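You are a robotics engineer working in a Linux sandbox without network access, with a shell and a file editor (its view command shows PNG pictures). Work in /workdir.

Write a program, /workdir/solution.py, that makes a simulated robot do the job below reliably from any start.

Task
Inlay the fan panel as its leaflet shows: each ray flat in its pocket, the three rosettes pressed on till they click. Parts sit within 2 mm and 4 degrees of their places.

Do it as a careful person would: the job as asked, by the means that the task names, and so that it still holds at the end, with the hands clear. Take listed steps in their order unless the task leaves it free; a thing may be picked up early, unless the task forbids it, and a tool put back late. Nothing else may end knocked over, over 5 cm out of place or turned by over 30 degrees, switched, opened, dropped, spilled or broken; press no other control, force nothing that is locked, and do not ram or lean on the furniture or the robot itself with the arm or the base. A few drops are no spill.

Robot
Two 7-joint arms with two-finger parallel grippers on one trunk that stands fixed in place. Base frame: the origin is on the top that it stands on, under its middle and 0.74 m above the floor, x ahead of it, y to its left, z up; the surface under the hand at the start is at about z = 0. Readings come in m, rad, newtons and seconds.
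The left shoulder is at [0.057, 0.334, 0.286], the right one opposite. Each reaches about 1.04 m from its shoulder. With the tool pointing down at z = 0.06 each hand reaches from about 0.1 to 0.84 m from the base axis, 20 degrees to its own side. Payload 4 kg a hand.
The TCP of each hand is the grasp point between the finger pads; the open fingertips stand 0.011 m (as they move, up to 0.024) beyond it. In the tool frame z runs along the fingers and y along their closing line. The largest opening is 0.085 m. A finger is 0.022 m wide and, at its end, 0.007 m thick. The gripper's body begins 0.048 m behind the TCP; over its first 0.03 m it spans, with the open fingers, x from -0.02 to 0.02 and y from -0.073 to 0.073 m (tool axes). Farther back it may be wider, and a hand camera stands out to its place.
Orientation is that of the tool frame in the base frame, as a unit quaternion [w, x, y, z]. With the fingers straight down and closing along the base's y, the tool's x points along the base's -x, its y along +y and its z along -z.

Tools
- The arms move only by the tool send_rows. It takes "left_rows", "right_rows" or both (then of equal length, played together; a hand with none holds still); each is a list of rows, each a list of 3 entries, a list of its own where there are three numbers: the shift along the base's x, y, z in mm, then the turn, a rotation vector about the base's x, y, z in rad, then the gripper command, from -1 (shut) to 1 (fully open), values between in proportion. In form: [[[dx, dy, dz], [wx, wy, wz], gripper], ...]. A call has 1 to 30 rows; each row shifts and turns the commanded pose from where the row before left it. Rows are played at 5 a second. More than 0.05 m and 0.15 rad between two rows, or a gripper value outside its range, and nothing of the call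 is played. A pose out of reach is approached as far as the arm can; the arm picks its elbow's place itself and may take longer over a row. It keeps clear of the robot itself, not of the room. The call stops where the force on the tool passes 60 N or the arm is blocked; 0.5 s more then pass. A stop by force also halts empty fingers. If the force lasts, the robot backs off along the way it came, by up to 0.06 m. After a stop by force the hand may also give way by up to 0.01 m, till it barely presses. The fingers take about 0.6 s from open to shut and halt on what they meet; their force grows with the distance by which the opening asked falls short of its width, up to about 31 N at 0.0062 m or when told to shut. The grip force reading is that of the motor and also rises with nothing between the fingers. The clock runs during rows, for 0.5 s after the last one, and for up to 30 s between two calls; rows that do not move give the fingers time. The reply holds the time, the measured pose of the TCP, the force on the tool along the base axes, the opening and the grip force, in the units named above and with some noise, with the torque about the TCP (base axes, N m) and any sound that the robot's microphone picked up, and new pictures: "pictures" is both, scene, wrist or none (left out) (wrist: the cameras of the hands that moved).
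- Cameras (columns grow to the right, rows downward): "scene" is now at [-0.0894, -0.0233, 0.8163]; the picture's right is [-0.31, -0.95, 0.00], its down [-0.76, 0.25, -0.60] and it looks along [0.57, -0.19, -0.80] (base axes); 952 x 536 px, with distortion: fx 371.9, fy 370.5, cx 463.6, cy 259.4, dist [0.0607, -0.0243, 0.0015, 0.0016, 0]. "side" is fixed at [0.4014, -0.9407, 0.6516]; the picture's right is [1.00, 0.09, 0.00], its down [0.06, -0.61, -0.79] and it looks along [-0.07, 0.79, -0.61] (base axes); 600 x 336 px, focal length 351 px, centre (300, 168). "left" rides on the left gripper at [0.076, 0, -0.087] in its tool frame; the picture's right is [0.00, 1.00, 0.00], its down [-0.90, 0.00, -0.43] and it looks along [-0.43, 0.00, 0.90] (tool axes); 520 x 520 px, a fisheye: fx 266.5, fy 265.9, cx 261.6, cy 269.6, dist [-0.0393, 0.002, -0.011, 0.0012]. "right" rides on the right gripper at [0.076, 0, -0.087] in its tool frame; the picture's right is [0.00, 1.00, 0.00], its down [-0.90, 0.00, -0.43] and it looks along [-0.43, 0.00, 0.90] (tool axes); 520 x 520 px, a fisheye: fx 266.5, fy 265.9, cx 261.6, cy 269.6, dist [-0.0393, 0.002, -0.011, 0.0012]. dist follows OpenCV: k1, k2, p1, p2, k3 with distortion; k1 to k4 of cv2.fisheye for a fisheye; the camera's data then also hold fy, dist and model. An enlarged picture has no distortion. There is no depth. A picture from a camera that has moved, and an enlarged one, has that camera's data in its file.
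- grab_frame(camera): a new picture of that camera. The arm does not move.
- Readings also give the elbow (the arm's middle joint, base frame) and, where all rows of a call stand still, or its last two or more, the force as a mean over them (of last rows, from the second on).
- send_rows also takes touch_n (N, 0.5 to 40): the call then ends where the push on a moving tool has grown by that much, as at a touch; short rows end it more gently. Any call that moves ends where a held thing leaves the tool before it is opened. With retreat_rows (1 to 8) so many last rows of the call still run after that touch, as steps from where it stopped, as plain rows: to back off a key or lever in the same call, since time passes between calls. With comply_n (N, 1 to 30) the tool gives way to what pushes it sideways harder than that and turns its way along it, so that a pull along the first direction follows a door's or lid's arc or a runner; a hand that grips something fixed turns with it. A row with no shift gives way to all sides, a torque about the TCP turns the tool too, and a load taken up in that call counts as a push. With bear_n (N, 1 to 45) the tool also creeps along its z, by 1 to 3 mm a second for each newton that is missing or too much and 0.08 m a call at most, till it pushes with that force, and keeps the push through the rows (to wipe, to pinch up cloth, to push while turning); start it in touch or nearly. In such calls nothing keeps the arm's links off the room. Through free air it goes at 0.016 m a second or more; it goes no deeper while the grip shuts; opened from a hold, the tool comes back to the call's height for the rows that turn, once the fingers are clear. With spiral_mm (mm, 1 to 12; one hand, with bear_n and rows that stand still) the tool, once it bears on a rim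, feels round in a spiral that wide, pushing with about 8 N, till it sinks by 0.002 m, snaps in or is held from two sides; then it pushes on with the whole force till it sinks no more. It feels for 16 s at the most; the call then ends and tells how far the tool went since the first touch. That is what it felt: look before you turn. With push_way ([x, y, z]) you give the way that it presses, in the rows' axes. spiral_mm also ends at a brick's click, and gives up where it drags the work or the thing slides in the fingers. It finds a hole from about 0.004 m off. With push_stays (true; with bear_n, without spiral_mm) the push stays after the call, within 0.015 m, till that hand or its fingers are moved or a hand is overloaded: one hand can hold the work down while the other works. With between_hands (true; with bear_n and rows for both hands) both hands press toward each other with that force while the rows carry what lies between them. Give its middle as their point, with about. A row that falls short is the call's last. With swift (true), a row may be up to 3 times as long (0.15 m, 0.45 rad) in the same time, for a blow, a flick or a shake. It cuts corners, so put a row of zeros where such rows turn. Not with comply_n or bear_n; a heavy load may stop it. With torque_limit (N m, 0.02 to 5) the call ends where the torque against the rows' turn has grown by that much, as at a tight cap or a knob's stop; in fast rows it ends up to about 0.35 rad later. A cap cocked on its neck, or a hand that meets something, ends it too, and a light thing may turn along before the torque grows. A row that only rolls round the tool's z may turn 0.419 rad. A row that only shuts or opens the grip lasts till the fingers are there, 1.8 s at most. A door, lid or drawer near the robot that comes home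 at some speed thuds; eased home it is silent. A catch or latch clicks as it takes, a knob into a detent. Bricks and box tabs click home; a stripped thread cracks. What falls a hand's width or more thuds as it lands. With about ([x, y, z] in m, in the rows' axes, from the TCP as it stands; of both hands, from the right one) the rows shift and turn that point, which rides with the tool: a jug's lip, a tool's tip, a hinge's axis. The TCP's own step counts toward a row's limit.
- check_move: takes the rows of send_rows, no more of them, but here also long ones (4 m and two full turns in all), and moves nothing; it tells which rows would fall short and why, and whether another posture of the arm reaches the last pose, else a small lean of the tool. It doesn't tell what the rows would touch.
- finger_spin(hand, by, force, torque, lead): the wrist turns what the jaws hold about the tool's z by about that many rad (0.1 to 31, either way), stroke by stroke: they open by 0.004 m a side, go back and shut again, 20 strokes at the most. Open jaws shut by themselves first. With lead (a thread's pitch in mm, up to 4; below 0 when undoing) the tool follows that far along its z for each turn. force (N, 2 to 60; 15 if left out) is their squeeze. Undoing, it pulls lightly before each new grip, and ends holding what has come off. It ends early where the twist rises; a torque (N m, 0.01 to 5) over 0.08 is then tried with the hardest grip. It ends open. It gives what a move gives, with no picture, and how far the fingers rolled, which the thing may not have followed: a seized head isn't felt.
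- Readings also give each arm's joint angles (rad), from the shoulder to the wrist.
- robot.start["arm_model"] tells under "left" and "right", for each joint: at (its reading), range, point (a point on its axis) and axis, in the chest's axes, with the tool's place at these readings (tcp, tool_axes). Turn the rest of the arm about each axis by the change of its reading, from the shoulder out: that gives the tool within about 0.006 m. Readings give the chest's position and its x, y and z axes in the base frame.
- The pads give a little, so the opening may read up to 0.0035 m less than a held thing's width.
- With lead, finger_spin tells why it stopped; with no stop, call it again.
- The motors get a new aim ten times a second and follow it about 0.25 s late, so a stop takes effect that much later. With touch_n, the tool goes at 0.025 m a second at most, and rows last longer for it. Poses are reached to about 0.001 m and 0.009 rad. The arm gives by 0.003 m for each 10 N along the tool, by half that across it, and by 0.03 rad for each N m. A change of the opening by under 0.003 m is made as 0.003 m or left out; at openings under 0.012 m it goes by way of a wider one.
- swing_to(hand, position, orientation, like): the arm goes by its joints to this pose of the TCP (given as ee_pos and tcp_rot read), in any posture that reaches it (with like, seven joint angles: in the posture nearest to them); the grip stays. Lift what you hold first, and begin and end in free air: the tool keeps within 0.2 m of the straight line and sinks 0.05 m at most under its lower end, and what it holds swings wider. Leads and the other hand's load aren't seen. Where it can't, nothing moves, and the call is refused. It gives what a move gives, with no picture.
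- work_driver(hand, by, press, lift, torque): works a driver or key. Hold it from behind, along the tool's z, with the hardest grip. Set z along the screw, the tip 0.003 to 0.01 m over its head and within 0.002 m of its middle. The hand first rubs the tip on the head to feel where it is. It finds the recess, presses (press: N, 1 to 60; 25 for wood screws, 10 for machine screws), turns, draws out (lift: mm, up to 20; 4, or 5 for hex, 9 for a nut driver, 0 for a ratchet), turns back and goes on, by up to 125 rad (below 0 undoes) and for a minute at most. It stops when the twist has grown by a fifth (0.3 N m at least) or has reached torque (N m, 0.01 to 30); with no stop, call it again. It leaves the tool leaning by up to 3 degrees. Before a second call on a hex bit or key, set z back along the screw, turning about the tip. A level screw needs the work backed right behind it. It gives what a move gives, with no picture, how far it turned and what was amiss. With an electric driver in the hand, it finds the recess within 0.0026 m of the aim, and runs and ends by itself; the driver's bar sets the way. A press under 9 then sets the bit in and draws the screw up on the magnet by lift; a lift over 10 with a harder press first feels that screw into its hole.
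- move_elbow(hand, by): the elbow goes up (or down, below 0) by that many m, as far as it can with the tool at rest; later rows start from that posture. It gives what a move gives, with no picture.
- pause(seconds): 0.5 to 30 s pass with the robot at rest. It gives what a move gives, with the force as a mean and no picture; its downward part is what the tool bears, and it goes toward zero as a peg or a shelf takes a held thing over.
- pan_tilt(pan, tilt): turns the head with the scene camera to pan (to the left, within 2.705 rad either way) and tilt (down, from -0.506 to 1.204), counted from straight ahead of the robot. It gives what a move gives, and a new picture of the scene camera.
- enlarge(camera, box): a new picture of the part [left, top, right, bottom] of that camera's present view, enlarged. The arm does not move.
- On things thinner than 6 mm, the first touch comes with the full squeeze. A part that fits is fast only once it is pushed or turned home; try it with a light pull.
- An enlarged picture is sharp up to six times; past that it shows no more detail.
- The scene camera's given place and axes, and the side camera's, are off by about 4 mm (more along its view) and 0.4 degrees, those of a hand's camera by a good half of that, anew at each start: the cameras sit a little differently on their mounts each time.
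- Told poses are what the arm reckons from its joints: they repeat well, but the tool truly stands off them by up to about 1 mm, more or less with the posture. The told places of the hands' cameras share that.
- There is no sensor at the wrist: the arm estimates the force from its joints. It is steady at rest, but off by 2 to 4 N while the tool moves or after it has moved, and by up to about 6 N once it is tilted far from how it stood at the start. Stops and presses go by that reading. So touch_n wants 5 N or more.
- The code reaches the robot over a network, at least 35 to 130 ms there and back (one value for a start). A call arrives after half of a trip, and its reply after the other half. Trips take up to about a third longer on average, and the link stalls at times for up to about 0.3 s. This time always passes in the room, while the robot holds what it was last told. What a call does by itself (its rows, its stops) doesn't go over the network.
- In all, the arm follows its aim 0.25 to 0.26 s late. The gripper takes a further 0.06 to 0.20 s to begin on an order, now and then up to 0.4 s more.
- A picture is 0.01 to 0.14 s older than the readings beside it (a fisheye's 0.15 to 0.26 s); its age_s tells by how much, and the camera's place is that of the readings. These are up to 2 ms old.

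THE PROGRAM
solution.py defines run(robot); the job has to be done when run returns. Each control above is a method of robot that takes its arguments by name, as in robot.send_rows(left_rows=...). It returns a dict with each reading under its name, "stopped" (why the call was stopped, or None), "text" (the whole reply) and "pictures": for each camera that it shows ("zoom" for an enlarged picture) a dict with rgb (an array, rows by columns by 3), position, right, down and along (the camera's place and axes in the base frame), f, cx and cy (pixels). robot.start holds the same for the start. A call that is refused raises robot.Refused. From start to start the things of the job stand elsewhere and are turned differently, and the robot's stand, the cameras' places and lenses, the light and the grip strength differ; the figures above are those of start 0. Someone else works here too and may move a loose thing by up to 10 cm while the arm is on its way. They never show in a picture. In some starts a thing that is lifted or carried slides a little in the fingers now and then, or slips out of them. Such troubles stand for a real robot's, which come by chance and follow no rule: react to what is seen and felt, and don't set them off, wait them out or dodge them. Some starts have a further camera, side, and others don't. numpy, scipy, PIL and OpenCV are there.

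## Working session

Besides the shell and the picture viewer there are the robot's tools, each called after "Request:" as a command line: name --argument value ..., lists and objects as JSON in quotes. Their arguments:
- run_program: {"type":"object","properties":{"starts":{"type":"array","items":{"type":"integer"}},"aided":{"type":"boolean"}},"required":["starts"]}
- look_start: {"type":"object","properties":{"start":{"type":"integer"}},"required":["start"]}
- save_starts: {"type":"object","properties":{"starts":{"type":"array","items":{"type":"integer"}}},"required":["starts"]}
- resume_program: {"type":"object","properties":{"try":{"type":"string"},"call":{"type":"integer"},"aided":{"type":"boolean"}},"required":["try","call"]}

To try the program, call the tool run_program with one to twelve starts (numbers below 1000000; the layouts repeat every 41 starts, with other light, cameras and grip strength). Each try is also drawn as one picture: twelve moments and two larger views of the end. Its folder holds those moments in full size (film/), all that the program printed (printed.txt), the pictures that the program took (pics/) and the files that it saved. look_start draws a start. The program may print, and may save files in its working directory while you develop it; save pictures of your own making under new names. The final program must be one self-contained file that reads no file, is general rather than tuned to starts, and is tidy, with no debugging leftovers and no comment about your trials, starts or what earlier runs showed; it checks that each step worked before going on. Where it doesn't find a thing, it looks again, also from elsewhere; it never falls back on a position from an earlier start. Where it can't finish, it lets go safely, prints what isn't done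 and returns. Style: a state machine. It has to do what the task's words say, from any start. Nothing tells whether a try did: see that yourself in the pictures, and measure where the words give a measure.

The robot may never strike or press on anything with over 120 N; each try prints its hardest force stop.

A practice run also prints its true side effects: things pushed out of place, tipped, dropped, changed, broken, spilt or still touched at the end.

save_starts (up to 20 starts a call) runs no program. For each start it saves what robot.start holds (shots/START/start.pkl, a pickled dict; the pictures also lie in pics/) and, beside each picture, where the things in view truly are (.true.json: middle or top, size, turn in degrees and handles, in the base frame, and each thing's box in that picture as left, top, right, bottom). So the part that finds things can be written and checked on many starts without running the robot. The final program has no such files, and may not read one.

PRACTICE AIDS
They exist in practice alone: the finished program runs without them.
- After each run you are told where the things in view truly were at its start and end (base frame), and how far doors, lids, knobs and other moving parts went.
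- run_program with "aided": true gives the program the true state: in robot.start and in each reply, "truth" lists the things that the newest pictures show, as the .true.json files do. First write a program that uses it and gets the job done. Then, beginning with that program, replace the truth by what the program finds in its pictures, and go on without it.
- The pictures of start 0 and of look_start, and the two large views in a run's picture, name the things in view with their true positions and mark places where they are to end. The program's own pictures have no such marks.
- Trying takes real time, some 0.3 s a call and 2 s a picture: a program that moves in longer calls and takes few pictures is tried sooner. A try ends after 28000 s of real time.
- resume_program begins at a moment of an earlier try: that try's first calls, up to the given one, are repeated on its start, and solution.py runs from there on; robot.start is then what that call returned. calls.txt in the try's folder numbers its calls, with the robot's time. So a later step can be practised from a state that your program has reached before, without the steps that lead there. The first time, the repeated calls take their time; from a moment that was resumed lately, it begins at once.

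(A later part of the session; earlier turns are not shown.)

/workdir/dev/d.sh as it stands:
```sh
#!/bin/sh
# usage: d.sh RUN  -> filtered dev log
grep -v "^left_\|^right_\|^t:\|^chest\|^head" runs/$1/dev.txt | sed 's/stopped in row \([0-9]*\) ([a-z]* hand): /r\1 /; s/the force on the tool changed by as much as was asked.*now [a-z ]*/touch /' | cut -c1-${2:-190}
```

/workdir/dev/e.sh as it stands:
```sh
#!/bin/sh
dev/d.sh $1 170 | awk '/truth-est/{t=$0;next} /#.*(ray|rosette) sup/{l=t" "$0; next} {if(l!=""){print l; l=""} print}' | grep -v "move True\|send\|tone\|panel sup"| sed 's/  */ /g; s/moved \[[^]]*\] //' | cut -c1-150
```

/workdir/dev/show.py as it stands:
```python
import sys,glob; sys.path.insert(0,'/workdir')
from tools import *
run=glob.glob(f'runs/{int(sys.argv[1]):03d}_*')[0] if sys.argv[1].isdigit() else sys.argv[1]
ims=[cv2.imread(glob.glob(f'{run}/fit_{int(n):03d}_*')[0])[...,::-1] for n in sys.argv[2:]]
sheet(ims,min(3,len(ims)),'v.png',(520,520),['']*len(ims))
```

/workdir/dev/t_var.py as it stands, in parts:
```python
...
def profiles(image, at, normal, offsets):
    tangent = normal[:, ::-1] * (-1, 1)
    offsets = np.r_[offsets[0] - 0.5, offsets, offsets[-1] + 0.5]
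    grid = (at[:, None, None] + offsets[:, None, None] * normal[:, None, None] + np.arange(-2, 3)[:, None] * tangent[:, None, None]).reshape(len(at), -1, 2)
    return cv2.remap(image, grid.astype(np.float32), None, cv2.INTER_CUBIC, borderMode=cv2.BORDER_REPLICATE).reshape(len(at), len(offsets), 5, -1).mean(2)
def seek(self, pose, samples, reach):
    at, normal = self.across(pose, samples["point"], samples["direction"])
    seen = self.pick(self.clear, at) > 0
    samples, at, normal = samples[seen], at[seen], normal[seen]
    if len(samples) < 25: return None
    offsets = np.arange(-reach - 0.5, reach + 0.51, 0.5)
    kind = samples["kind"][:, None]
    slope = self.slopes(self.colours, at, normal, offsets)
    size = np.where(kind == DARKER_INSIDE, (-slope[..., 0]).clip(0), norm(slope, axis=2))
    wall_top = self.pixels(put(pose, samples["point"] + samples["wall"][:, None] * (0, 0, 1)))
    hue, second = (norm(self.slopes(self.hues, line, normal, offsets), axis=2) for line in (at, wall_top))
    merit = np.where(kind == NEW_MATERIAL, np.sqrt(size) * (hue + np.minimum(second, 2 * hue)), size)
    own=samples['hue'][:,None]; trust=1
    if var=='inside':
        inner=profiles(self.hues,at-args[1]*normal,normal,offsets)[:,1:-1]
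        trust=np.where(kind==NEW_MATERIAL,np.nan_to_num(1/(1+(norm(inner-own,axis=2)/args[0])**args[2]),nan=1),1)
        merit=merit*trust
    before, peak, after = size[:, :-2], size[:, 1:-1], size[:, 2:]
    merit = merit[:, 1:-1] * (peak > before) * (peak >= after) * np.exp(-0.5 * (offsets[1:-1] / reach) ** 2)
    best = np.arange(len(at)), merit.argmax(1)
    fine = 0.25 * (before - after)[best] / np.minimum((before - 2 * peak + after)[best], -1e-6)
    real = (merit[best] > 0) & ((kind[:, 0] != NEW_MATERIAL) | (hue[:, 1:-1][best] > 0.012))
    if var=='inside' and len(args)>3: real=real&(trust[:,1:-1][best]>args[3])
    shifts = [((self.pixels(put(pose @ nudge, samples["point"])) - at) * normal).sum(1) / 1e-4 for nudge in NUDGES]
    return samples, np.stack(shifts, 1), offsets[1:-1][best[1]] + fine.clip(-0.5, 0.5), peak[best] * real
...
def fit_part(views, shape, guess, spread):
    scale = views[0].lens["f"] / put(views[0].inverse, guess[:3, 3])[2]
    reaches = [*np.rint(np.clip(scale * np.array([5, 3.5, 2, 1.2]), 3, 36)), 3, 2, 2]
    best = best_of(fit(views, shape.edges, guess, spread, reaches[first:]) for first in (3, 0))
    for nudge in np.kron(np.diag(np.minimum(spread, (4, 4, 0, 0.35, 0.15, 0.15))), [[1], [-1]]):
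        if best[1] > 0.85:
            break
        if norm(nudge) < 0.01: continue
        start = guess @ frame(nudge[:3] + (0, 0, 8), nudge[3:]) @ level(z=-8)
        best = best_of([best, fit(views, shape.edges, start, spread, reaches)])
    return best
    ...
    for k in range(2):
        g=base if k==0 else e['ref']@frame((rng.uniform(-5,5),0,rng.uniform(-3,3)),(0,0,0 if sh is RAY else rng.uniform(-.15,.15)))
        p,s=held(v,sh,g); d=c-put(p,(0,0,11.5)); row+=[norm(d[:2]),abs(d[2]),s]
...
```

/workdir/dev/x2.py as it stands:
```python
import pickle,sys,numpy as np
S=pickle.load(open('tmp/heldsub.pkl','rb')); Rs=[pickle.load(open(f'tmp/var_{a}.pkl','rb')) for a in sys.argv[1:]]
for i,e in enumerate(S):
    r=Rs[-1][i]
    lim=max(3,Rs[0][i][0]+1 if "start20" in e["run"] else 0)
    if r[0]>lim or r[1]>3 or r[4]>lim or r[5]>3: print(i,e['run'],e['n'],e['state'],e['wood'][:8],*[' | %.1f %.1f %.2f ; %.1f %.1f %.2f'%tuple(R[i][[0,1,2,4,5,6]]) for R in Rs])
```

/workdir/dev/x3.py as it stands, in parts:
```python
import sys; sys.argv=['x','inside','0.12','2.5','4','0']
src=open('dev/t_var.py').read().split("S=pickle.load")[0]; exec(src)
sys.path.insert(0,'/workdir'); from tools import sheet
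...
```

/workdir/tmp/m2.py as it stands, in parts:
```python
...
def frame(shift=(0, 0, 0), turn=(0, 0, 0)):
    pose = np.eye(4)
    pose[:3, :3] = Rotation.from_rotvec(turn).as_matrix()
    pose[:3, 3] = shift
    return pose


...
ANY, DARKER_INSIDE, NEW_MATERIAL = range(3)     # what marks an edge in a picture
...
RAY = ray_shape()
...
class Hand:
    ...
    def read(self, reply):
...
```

View /workdir/v.png

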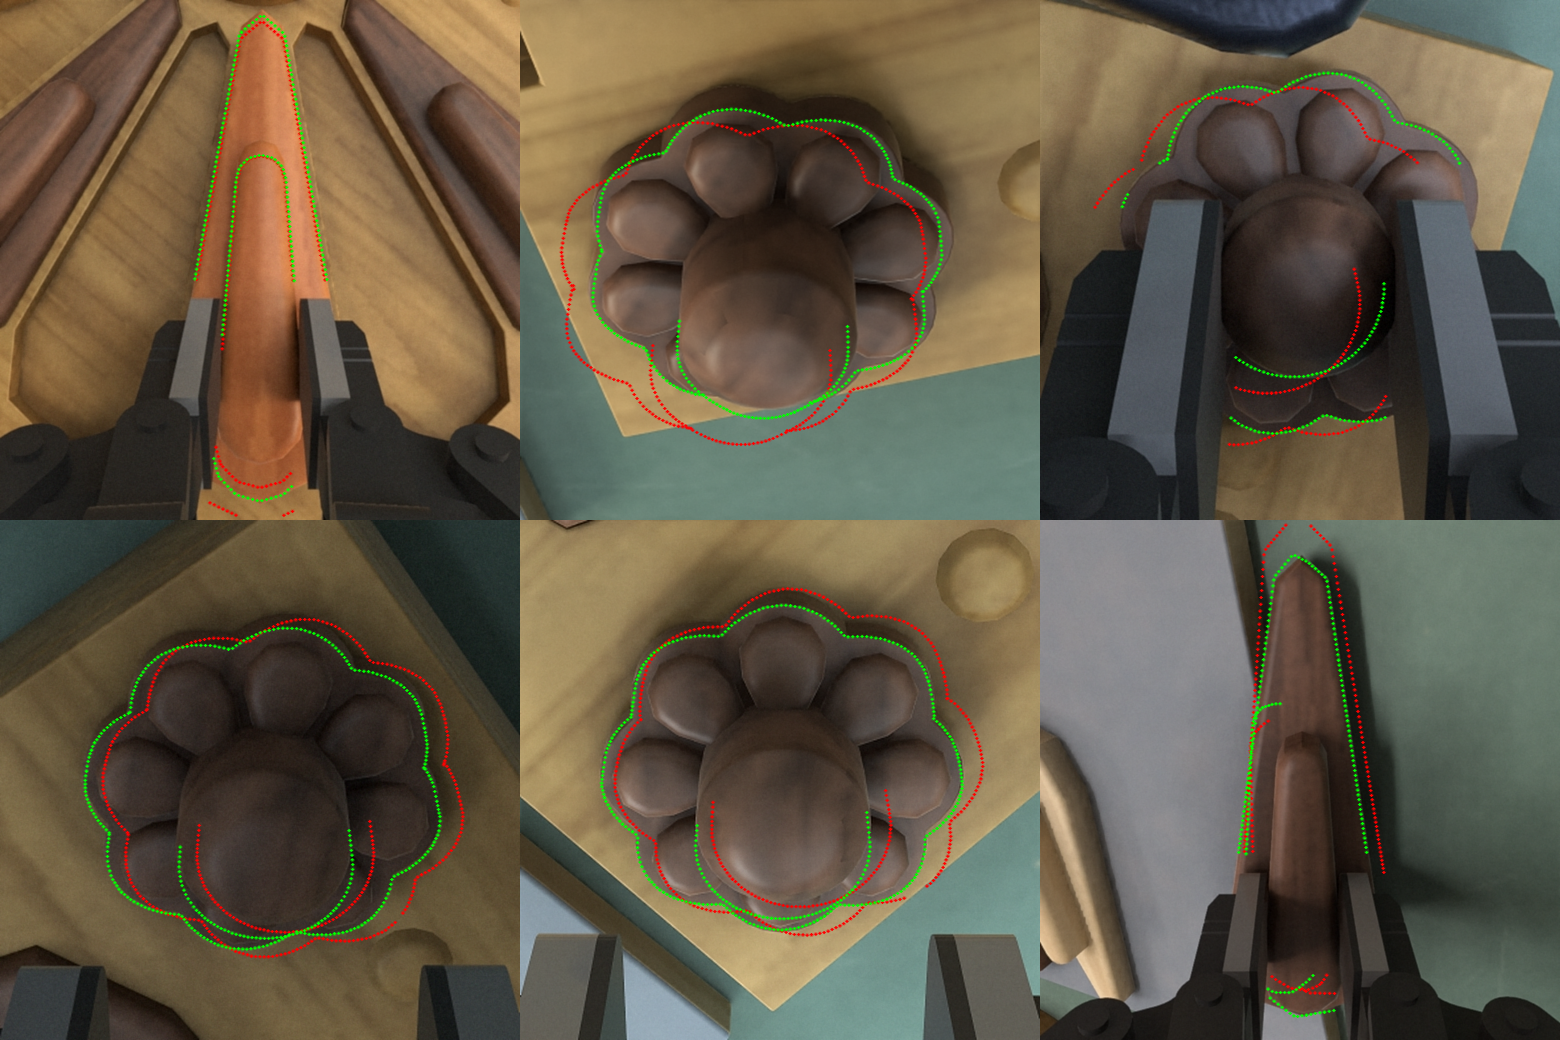

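```bash
cd /workdir; python3 - <<'E'
s=open('dev/t_var.py').read()
s=s.replace("        merit=merit*trust\n","""        merit=merit*trust
    if var=='both':
        like=lambda off,sc:1/(1+(norm(profiles(self.hues,at+off*normal,normal,offsets)[:,1:-1]-own,axis=2)/sc)**4)
        merit=merit*np.where(kind==NEW_MATERIAL,np.nan_to_num(like(-args[1],args[0])*(1+args[3]-like(args[1],args[2])),nan=1),1)
""")
s=s.replace("frame((rng.uniform(-5,5),0,rng.uniform(-3,3)),(0,0,0 if sh is RAY else rng.uniform(-.15,.15)))","frame((rng.uniform(-5,5),0,rng.uniform(-3,3)),(0,0,0 if sh is RAY else rng.uniform(-.15,.15)))")
s=s.replace("np.minimum(spread, (4, 4, 0, 0.35, 0.15, 0.15))","np.minimum(spread, (0, 0, 0, 0.35, 0.15, 0.15))")
open('dev/t_var.py','w').write(s)
E
export OMP_NUM_THREADS=1 OPENBLAS_NUM_THREADS=1; python3 dev/t_var.py both 0.12 2.5 0.12 0.1 & python3 dev/t_var.py both 0.12 2.5 0.15 0.05; wait;  python3 dev/x2.py old both_0.12_2.5_0.12_0.1 both_0.12_2.5_0.15_0.05
```

```text
['both', '0.12', '2.5', '0.12', '0.1'] 396 gross logged 9 shaken 21 lowsup 1 16 sup of right 0.899 p5 0.74 of wrong 0.70 drift on good p50 0.01 p95 0.77 t 259
['both', '0.12', '2.5', '0.15', '0.05'] 396 gross logged 12 shaken 22 lowsup 0 16 sup of right 0.899 p5 0.73 of wrong 0.72 drift on good p50 0.01 p95 0.77 t 267
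45 017_start4 69 align cherry r  | 1.8 0.3 0.99 ; 5.8 8.1 0.89  | 1.8 0.3 0.99 ; 5.8 8.1 0.89  | 1.8 0.3 0.99 ; 5.8 8.1 0.89
154 024_start4 101 check small ro  | 1.3 0.5 0.73 ; 4.4 1.9 0.29  | 1.3 0.5 0.75 ; 7.0 6.5 0.34  | 1.3 0.5 0.75 ; 6.8 6.1 0.34
174 026_start1 27 align walnut r  | 1.1 0.9 0.77 ; 1.2 1.9 0.83  | 1.0 1.1 0.77 ; 1.2 3.5 0.78  | 1.0 1.1 0.77 ; 1.2 3.3 0.78
176 026_start1 54 carry lime ray  | 0.6 0.7 0.92 ; 0.6 0.7 0.92  | 0.6 0.7 0.92 ; 0.6 0.7 0.92  | 0.6 0.7 0.92 ; 1.8 4.0 0.82
206 026_start20 95 check small ro  | 2.7 0.4 0.87 ; 4.1 1.5 0.49  | 2.7 0.4 0.87 ; 4.0 1.2 0.50  | 2.7 0.4 0.87 ; 4.0 1.3 0.48
212 026_start34 41 align cherry r  | 1.1 6.0 0.87 ; 2.6 2.4 0.80  | 0.6 0.1 0.88 ; 0.6 0.1 0.81  | 1.3 1.2 0.81 ; 2.9 3.2 0.80
245 026_start38 90 check small ro  | 1.3 1.2 0.69 ; 2.9 2.5 0.56  | 1.3 1.2 0.68 ; 3.7 5.2 0.36  | 1.3 1.2 0.69 ; 3.7 5.1 0.35
246 026_start38 92 check small ro  | 1.8 0.9 0.70 ; 3.9 2.5 0.57  | 1.8 0.9 0.68 ; 4.3 4.9 0.39  | 1.8 0.9 0.68 ; 3.8 3.3 0.43
247 026_start38 94 check small ro  | 1.6 1.0 0.70 ; 3.7 2.5 0.58  | 1.6 1.0 0.70 ; 3.8 4.3 0.42  | 1.6 0.9 0.69 ; 4.0 4.7 0.41
260 037_start10 74 carry lime ray  | 5.0 2.7 0.79 ; 5.0 2.8 0.80  | 0.7 0.8 0.96 ; 1.0 0.9 0.94  | 4.9 2.9 0.79 ; 1.0 0.9 0.95
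262 037_start10 79 carry lime ray  | 5.6 4.1 0.82 ; 0.4 0.6 0.93  | 4.9 3.3 0.79 ; 0.4 0.6 0.93  | 4.9 3.3 0.79 ; 0.4 0.6 0.93
268 037_start10 93 carry lime ray  | 5.5 4.8 0.79 ; 0.5 0.0 0.97  | 0.4 1.1 0.97 ; 0.5 0.0 0.97  | 5.6 4.7 0.78 ; 0.5 0.0 0.97
271 037_start10 101 align lime ray  | 7.9 10.4 0.70 ; 0.7 3.6 0.89  | 0.7 3.7 0.89 ; 0.7 3.6 0.89  | 0.7 3.7 0.90 ; 0.7 3.6 0.89
272 037_start10 104 carry lime ray  | 5.4 8.1 0.80 ; 0.8 3.2 0.95  | 0.8 3.6 0.95 ; 0.8 3.4 0.94  | 0.8 3.6 0.95 ; 0.8 3.4 0.94
273 037_start10 106 align lime ray  | 6.3 5.0 0.86 ; 1.0 5.7 0.71  | 0.1 4.0 0.89 ; 0.4 0.7 0.98  | 0.1 4.0 0.89 ; 0.4 0.8 0.98
276 037_start11 26 grasp walnut r  | 1.4 2.4 0.65 ; 0.9 0.1 0.80  | 2.1 2.0 0.54 ; 0.9 0.0 0.73  | 2.0 3.3 0.66 ; 0.9 0.1 0.83
278 037_start11 30 align walnut r  | 1.1 6.4 0.83 ; 1.2 4.5 0.78  | 1.1 6.7 0.83 ; 1.1 6.4 0.84  | 1.1 6.7 0.84 ; 1.1 6.5 0.84
279 037_start11 33 carry walnut r  | 1.1 6.5 0.77 ; 0.9 5.3 0.73  | 0.9 5.3 0.73 ; 0.9 5.4 0.73  | 0.7 1.7 0.66 ; 0.9 5.2 0.73
280 037_start11 36 align walnut r  | 1.0 4.6 0.85 ; 1.0 4.7 0.85  | 0.9 4.5 0.84 ; 0.9 4.6 0.86  | 0.9 4.5 0.84 ; 0.9 4.6 0.85
298 037_start11 98 align lime ray  | 3.0 5.0 0.81 ; 0.6 0.7 0.87  | 0.6 3.4 0.88 ; 0.6 2.6 0.97  | 0.6 3.4 0.88 ; 0.6 2.5 0.97
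301 037_start11 105 carry lime ray  | 5.9 6.1 0.70 ; 5.8 6.1 0.70  | 1.5 0.9 0.96 ; 1.5 0.9 0.96  | 1.5 4.8 0.81 ; 1.5 0.9 0.96
320 037_start11 175 check small ro  | 1.7 0.4 0.75 ; 4.0 2.2 0.50  | 1.7 0.4 0.73 ; 4.0 1.8 0.53  | 1.7 0.4 0.73 ; 3.9 1.7 0.50
339 037_start12 102 check small ro  | 1.1 0.9 0.81 ; 3.4 1.5 0.63  | 1.1 0.9 0.81 ; 3.1 0.4 0.48  | 1.1 0.9 0.82 ; 3.0 0.2 0.49
342 037_start13 16 grasp walnut r  | 2.3 0.8 0.91 ; 2.1 0.2 0.95  | 2.3 0.8 0.91 ; 3.1 1.4 0.87  | 2.3 0.8 0.91 ; 3.1 1.4 0.87
360 037_start13 96 grasp small ro  | 2.6 0.2 0.96 ; 2.6 0.2 0.97  | 2.6 0.2 0.95 ; 4.4 0.3 0.50  | 2.6 0.2 0.95 ; 4.4 0.4 0.51
361 037_start13 102 check small ro  | 1.2 0.7 0.84 ; 1.2 0.7 0.84  | 1.2 0.7 0.84 ; 3.3 1.9 0.60  | 1.2 0.7 0.84 ; 3.3 2.0 0.61
362 037_start8 31 grasp walnut r  | 1.1 1.2 0.81 ; 3.1 1.6 0.58  | 1.5 1.6 0.83 ; 3.9 1.2 0.58  | 1.5 1.5 0.83 ; 5.5 5.6 0.66
376 037_start8 101 check small ro  | 1.2 0.5 0.76 ; 3.8 3.5 0.54  | 1.2 0.5 0.76 ; 5.4 8.9 0.41  | 1.2 0.5 0.76 ; 5.4 8.9 0.42
380 037_start9 23 align walnut r  | 2.2 3.4 0.81 ; 2.2 3.5 0.80  | 2.2 3.3 0.82 ; 2.2 3.3 0.81  | 2.2 3.4 0.81 ; 2.2 3.4 0.81
```

```bash
cd /workdir; dev/e.sh 037_start11 | grep -v "tick_off\|choose" | sed -n 22,70p | cut -c1-150;  python3 dev/show.py runs/037_start11 25 26 27 30 33 36
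```

```text
[101 c57] approach left walnut ray in pocket 9 cost 6 from [187. -42. 20.] lean 0
 truth-est [ 1.1 2. 10.1] yaw 170.0 tilt 0 #25 ray sup 0.76 at [186.3 -40.9 33.2] yaw 170.2 tilt 169.2 w 38.0
[106 c62] grasp 
 truth-est [-0.7 -0.9 -3.8] yaw 171.0 tilt 0 #27 ray sup 0.75 at [187.9 -42.5 24.5] yaw 170.8 tilt 11.9 w 20.0
[114 c66] carry 
 truth-est [-0.3 0.9 -1.7] yaw 171.0 tilt 9 #28 ray sup 0.81 at [186.2 -41.9 60.2] yaw 170.6 tilt 0.5 w 20.0
[116 c68] align 
 truth-est [ 0.3 1. -6.4] yaw 171.0 tilt 9 #31 ray sup 0.83 at [186.6 -41.2 35. ] yaw 170.7 tilt 4.5 w 20.0
[118 c72] retry 
[121 c73] carry 
 truth-est [ 1. 0.4 -6.5] yaw 171.0 tilt 9 #34 ray sup 0.77 at [187.4 -41.7 67.1] yaw 170.7 tilt 7.3 w 20.0
[122 c75] align 
 truth-est [-0.4 0.9 -4.6] yaw 170.0 tilt 10 #36 ray sup 0.85 at [187.3 -41.9 30.1] yaw 170.1 tilt 0.2 w 20.0
[125 c79] lay_in 
[133 c85] press_flat 
 move False [ 0.1 -0.2 4.3] [-0.2 0. -0.3] ('to', array([190., -42., 63.]), [1.056, 0.604, -0.131, 1.941, -0.052, 0.67, -0.951])
[144 c91] approach right walnut ray in pocket 5 cost 7 from [ 407. -301. 9.] lean 0
 truth-est [ 2.6 -0.6 0.4] yaw 137.0 tilt 0 #39 ray sup 0.99 at [ 406.4 -300.4 9.1] yaw 136.8 tilt 0.2 w 38.3
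[151 c96] grasp 
 truth-est [ 1.8 -1.3 0.8] yaw 137.0 tilt 0 #40 ray sup 0.90 at [ 406.1 -300.6 8.7] yaw 137.2 tilt 0.3 w 19.6
[156 c100] carry 
 truth-est [ 1.7 0.8 -1.6] yaw 90.0 tilt 1 #41 ray sup 0.84 at [284.3 40.2 64.1] yaw 90.6 tilt 0.3 w 19.6
[159 c102] align 
 truth-est [ 2.1 0.4 -0.8] yaw 90.0 tilt 1 #43 ray sup 0.90 at [282.8 43.7 30.3] yaw 90.7 tilt 0.4 w 19.6
[161 c106] lay_in 
 move False [ 0.1 -0.4 7.4] [ 0.1 -0.2 -0. ] ('to', array([284., 64., 55.]), [1.155, 0.658, 0.154, 1.82, -0.145, 0.672, -2.492])
 ["right joints allow a turn about the tool's z of: [1.396, -6.283]", 'the right tool went since the first touch: [0.0013, -0.0014, -0.0055]', 'r5 it 
[174 c112] press_flat 
 move False [-0.2 -0.3 4.5] [-0.3 0.2 -0.2] ('to', array([283., 43., 62.]), [1.143, 0.628, 0.164, 1.871, -0.155, 0.663, -2.463])
[186 c118] approach left walnut ray in pocket 1 cost 4 from [355. 240. 9.] lean 2
 truth-est [-0. -0.1 10.7] yaw -90.0 tilt 0 #49 ray sup 0.75 at [353.3 240.3 21.7] yaw -90.2 tilt 171.5 w 38.0
[191 c123] grasp 
 truth-est [0.9 0.1 0.7] yaw -91.0 tilt 0 #51 ray sup 0.86 at [353.3 239.9 8.8] yaw -90.6 tilt 0.9 w 19.6
[198 c127] carry 
 truth-est [0.5 1.7 0.2] yaw 11.0 tilt 1 #52 ray sup 0.94 at [382.5 -38.7 62.3] yaw 10.5 tilt 0.1 w 19.6
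[203 c129] align 
 truth-est [ 0.7 1.4 -0.5] yaw 10.0 tilt 1 #54 ray sup 0.90 at [384.3 -39.3 31. ] yaw 10.3 tilt 0.1 w 19.6
[204 c133] lay_in 
[210 c137] press_flat 
 move False [-0.1 0.1 4.5] [ 0.1 0.1 -0.2] ('to', array([384., -40., 62.]), [0.778, 0.717, -0.124, 1.67, 0.134, 0.757, -1.148])
[220 c143] approach right cherry ray in pocket 7 cost 15 from [ 338. -458. 8.] lean 8
 truth-est [ 1.4 -1.1 0.1] yaw 92.0 tilt 0 #57 ray sup 1.00 at [ 338.6 -457.8 9.4] yaw 92.6 tilt 0.3 w 38.0
[224 c148] grasp 
 truth-est [ 1.4 -1. 0.4] yaw 93.0 tilt 0 #58 ray sup 0.99 at [ 337.6 -457.9 9.1] yaw 93.5 tilt 0.3 w 19.6
[230 c152] carry 
 truth-est [ 1.7 0.3 -0.2] yaw 130.0 tilt 0 #59 ray sup 0.95 at [222.4 19.7 61.7] yaw 130.5 tilt 0.2 w 19.6
[234 c154] align 
 truth-est [ 2. 0.3 -1. ] yaw 130.0 tilt 0 #61 ray sup 0.93 at [220. 18.7 31.5] yaw 130.5 tilt 0.1 w 19.6
[236 c158] lay_in 
```

View /workdir/v.png

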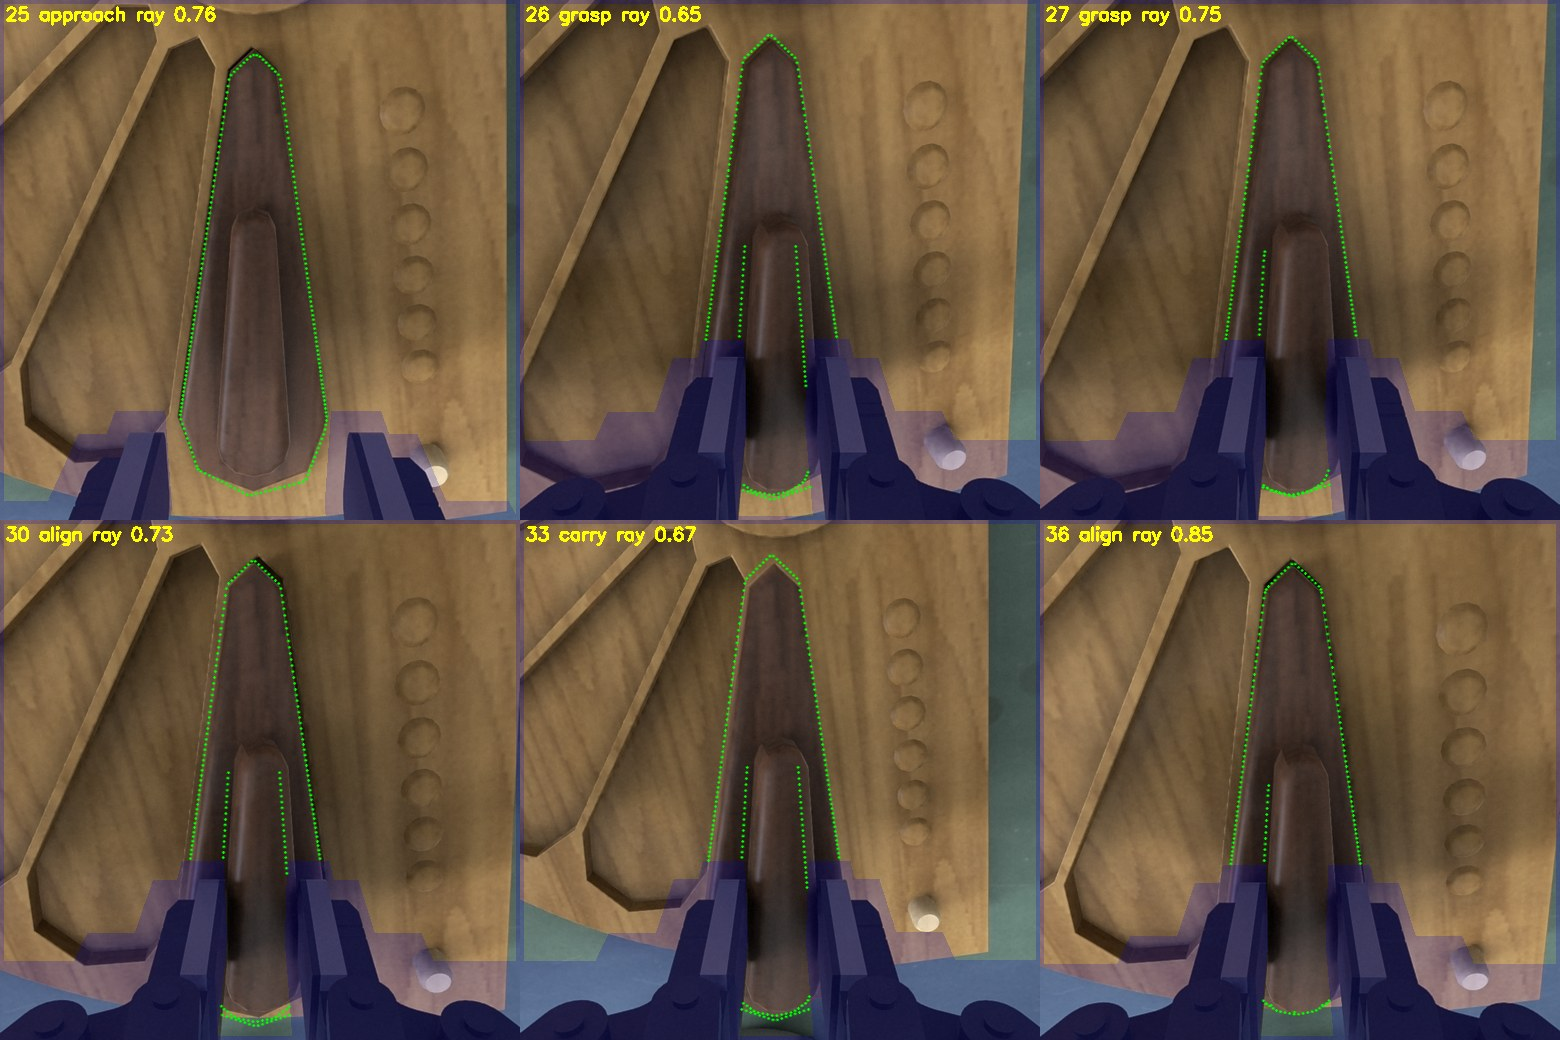

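```bash
cd /workdir; awk '/\] choose/{c++} c>=1' runs/037_start11/dev.txt | sed -n 1,62p | cut -c1-210
```

```text
[68 c30] choose 
[74 c33] approach left walnut ray in pocket 9 cost 7 from [531. 300.   7.] lean 6
        truth-est [ 0.7  1.7 -1.1] yaw 166.0 tilt 6
    #11 ray sup 0.97 moved [0.3, 1.4, 1.0, 0.7, -0.4, -0.0] at [530.9 299.1   7.7] yaw 165.6 tilt 6.8 w 38.3
        truth-est [ 0.9  1.5 -1.5] yaw 166.0 tilt 6
    #12 ray sup 0.98 moved [0.1, -0.1, 0.4, -0.0, 0.8, 0.2] at [530.9 299.2   8.1] yaw 165.8 tilt 6.1 w 38.3
      tone walnut [-0.63 -0.04 -0.34]
[80 c38] grasp 
    send l {'touch_n': 8} -> None [516.7 304.6  46.3] F [ 0.6  1.8 -0.5] {}
        truth-est [0.1 1.1 0.8] yaw 166.0 tilt 6
    #13 ray sup 0.94 moved [-0.1, 1.1, -2.1, -0.0, 0.0, 0.5] at [530.6 298.7   6.7] yaw 166.3 tilt 6.4 w 19.3
[85 c42] carry 
        truth-est [0.1 1.5 0.7] yaw 171.0 tilt 1
    #14 ray sup 0.93 moved [0.5, 0.0, 0.2, -0.0, -0.1, 0.2] at [185.9 -41.6  61.8] yaw 170.6 tilt 0.2 w 19.3
[89 c44] align 
    #15 panel sup 0.97 [285.6, -58.0, 0.1, 0.0, 0.1, 0.5]
        truth-est [ 0.2  1.3 -0.2] yaw 171.0 tilt 1
    #16 ray sup 0.87 moved [-0.3, -0.2, 0.4, -0.0, 0.0, -0.0] at [187.8 -41.3  31.7] yaw 170.5 tilt 0.2 w 19.3
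    #17 panel sup 0.97 [285.3, -58.1, 0.2, 0.1, 0.1, 0.5]
[91 c48] lay_in 
      move True [0.4 0.3 0.2] [-0.3 -0.1  0.1] 
    send l {'touch_n': 10} -> None [170.  -37.8  60.1] F [0.2 0.6 3.5] {}
      move True [-0.1 -0.5  2. ] [ 0.1 -0.1  0.1] 
      move True [ 0.1  0.6 -0.5] [-0.1 -0.1 -0. ] 
[97 c53] press_flat 
      move True [ 0.2  0.1 -0.2] [-0.2  0.   0.2] 
    send l {'touch_n': 6} -> stopped in row 4 (left hand): the force on the tool changed by as much as was asked; the commanded pose now li [187.5 -41.4  70.2] F [-0.2  0.9 -0.2] {}
      move False [0.2 0.1 7.9] [-0.2  0.   0.2] ('to', array([187., -42.,  62.]), [1.194, 0.555, -0.059, 2.014, 0.056, 0.571, -1.115])
      move True [0.4 0.4 0.9] [ 0.1 -0.1 -0.3] 
[101 c56] tick_off 
[101 c56] choose 
[101 c57] approach left walnut ray in pocket 9 cost 6 from [187. -42.  20.] lean 0
        truth-est [-1.  -2.8  7.8] yaw 170.0 tilt 0
    #18 ray sup 0.83 moved [1.7, -1.1, -7.2, 10.8, -9.9, 4.1] at [185.8 -40.1  13.1] yaw 173.7 tilt 14.7 w 38.0
        truth-est [-1.  -2.7  7.7] yaw 170.0 tilt 0
    #19 ray sup 0.82 moved [1.7, -1.1, -7.0, 10.8, -10.0, 4.1] at [185.8 -40.1  13.1] yaw 173.7 tilt 14.7 w 38.0
    #20 ray sup 0.80 moved [-4.4, -12.5, 15.8, -10.5, 19.3, 11.1] at [191.  -45.5  23. ] yaw 178.2 tilt 121.4 w 38.0
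    #21 ray sup 0.83 moved [-0.5, 12.0, 14.8, -33.0, 8.2, -8.0] at [188.4 -38.   24. ] yaw 173.8 tilt 164.9 w 38.0
        truth-est [ 0.8 -0.1 -0.8] yaw 170.0 tilt 0
    #22 ray sup 0.78 moved [1.2, 4.5, 7.7, 0.4, 9.5, -5.4] at [185.8 -43.2  21.5] yaw 170.2 tilt 11.3 w 38.0
        truth-est [ 0.3 -0.4 -1.2] yaw 170.0 tilt 0
    #23 ray sup 0.64 moved [-0.0, 4.8, 20.1, 14.7, 2.4, -3.5] at [186.8 -43.6  22.1] yaw 170.6 tilt 14.9 w 38.0
        truth-est [-0.5 -0.  11.6] yaw 170.0 tilt 0
    #24 ray sup 0.74 moved [-0.1, 5.2, -4.4, 31.2, -2.3, 2.0] at [186.9 -43.5  31.7] yaw 170.9 tilt 167.2 w 38.0
        truth-est [ 1.1  2.  10.1] yaw 170.0 tilt 0
    #25 ray sup 0.76 moved [0.8, -11.2, -0.8, -33.2, 1.7, 3.1] at [186.3 -40.9  33.2] yaw 170.2 tilt 169.2 w 38.0
      tone walnut [-0.74  0.04 -0.29]
[106 c62] grasp 
    send l {'touch_n': 8} -> None [169.5 -33.6  57.5] F [0.4 2.1 2.6] {}
        truth-est [-1.3 -0.5 -2.4] yaw 171.0 tilt 0
    #26 ray sup 0.65 moved [-1.6, -1.0, 1.3, 0.1, 0.1, -0.1] at [187.9 -42.8  23.2] yaw 170.3 tilt 11.4 w 20.0
        truth-est [-0.7 -0.9 -3.8] yaw 171.0 tilt 0
    #27 ray sup 0.75 moved [-1.5, -1.0, 2.7, 0.2, 3.1, -0.3] at [187.9 -42.5  24.5] yaw 170.8 tilt 11.9 w 20.0
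[114 c66] carry 
        truth-est [-0.3  0.9 -1.7] yaw 171.0 tilt 9
    #28 ray sup 0.81 moved [0.8, 0.7, -1.3, -0.0, -0.1, 0.2] at [186.2 -41.9  60.2] yaw 170.6 tilt 0.5 w 20.0
[116 c68] align 
    #29 panel sup 0.99 [285.1, -58.1, 0.1, 0.0, 0.1, 0.5]
        truth-est [-0.4  1.1 -4.4] yaw 171.0 tilt 9
    #30 ray sup 0.73 moved [-0.1, 0.3, 2.4, 0.1, 0.1, -0.0] at [186.4 -41.1  32.9] yaw 170.5 tilt 0.4 w 20.0
        truth-est [ 0.3  1.  -6.4] yaw 171.0 tilt 9
    #31 ray sup 0.83 moved [-0.4, 0.3, 4.4, 0.1, 5.0, 0.1] at [186.6 -41.2  35. ] yaw 170.7 tilt 4.5 w 20.0
```

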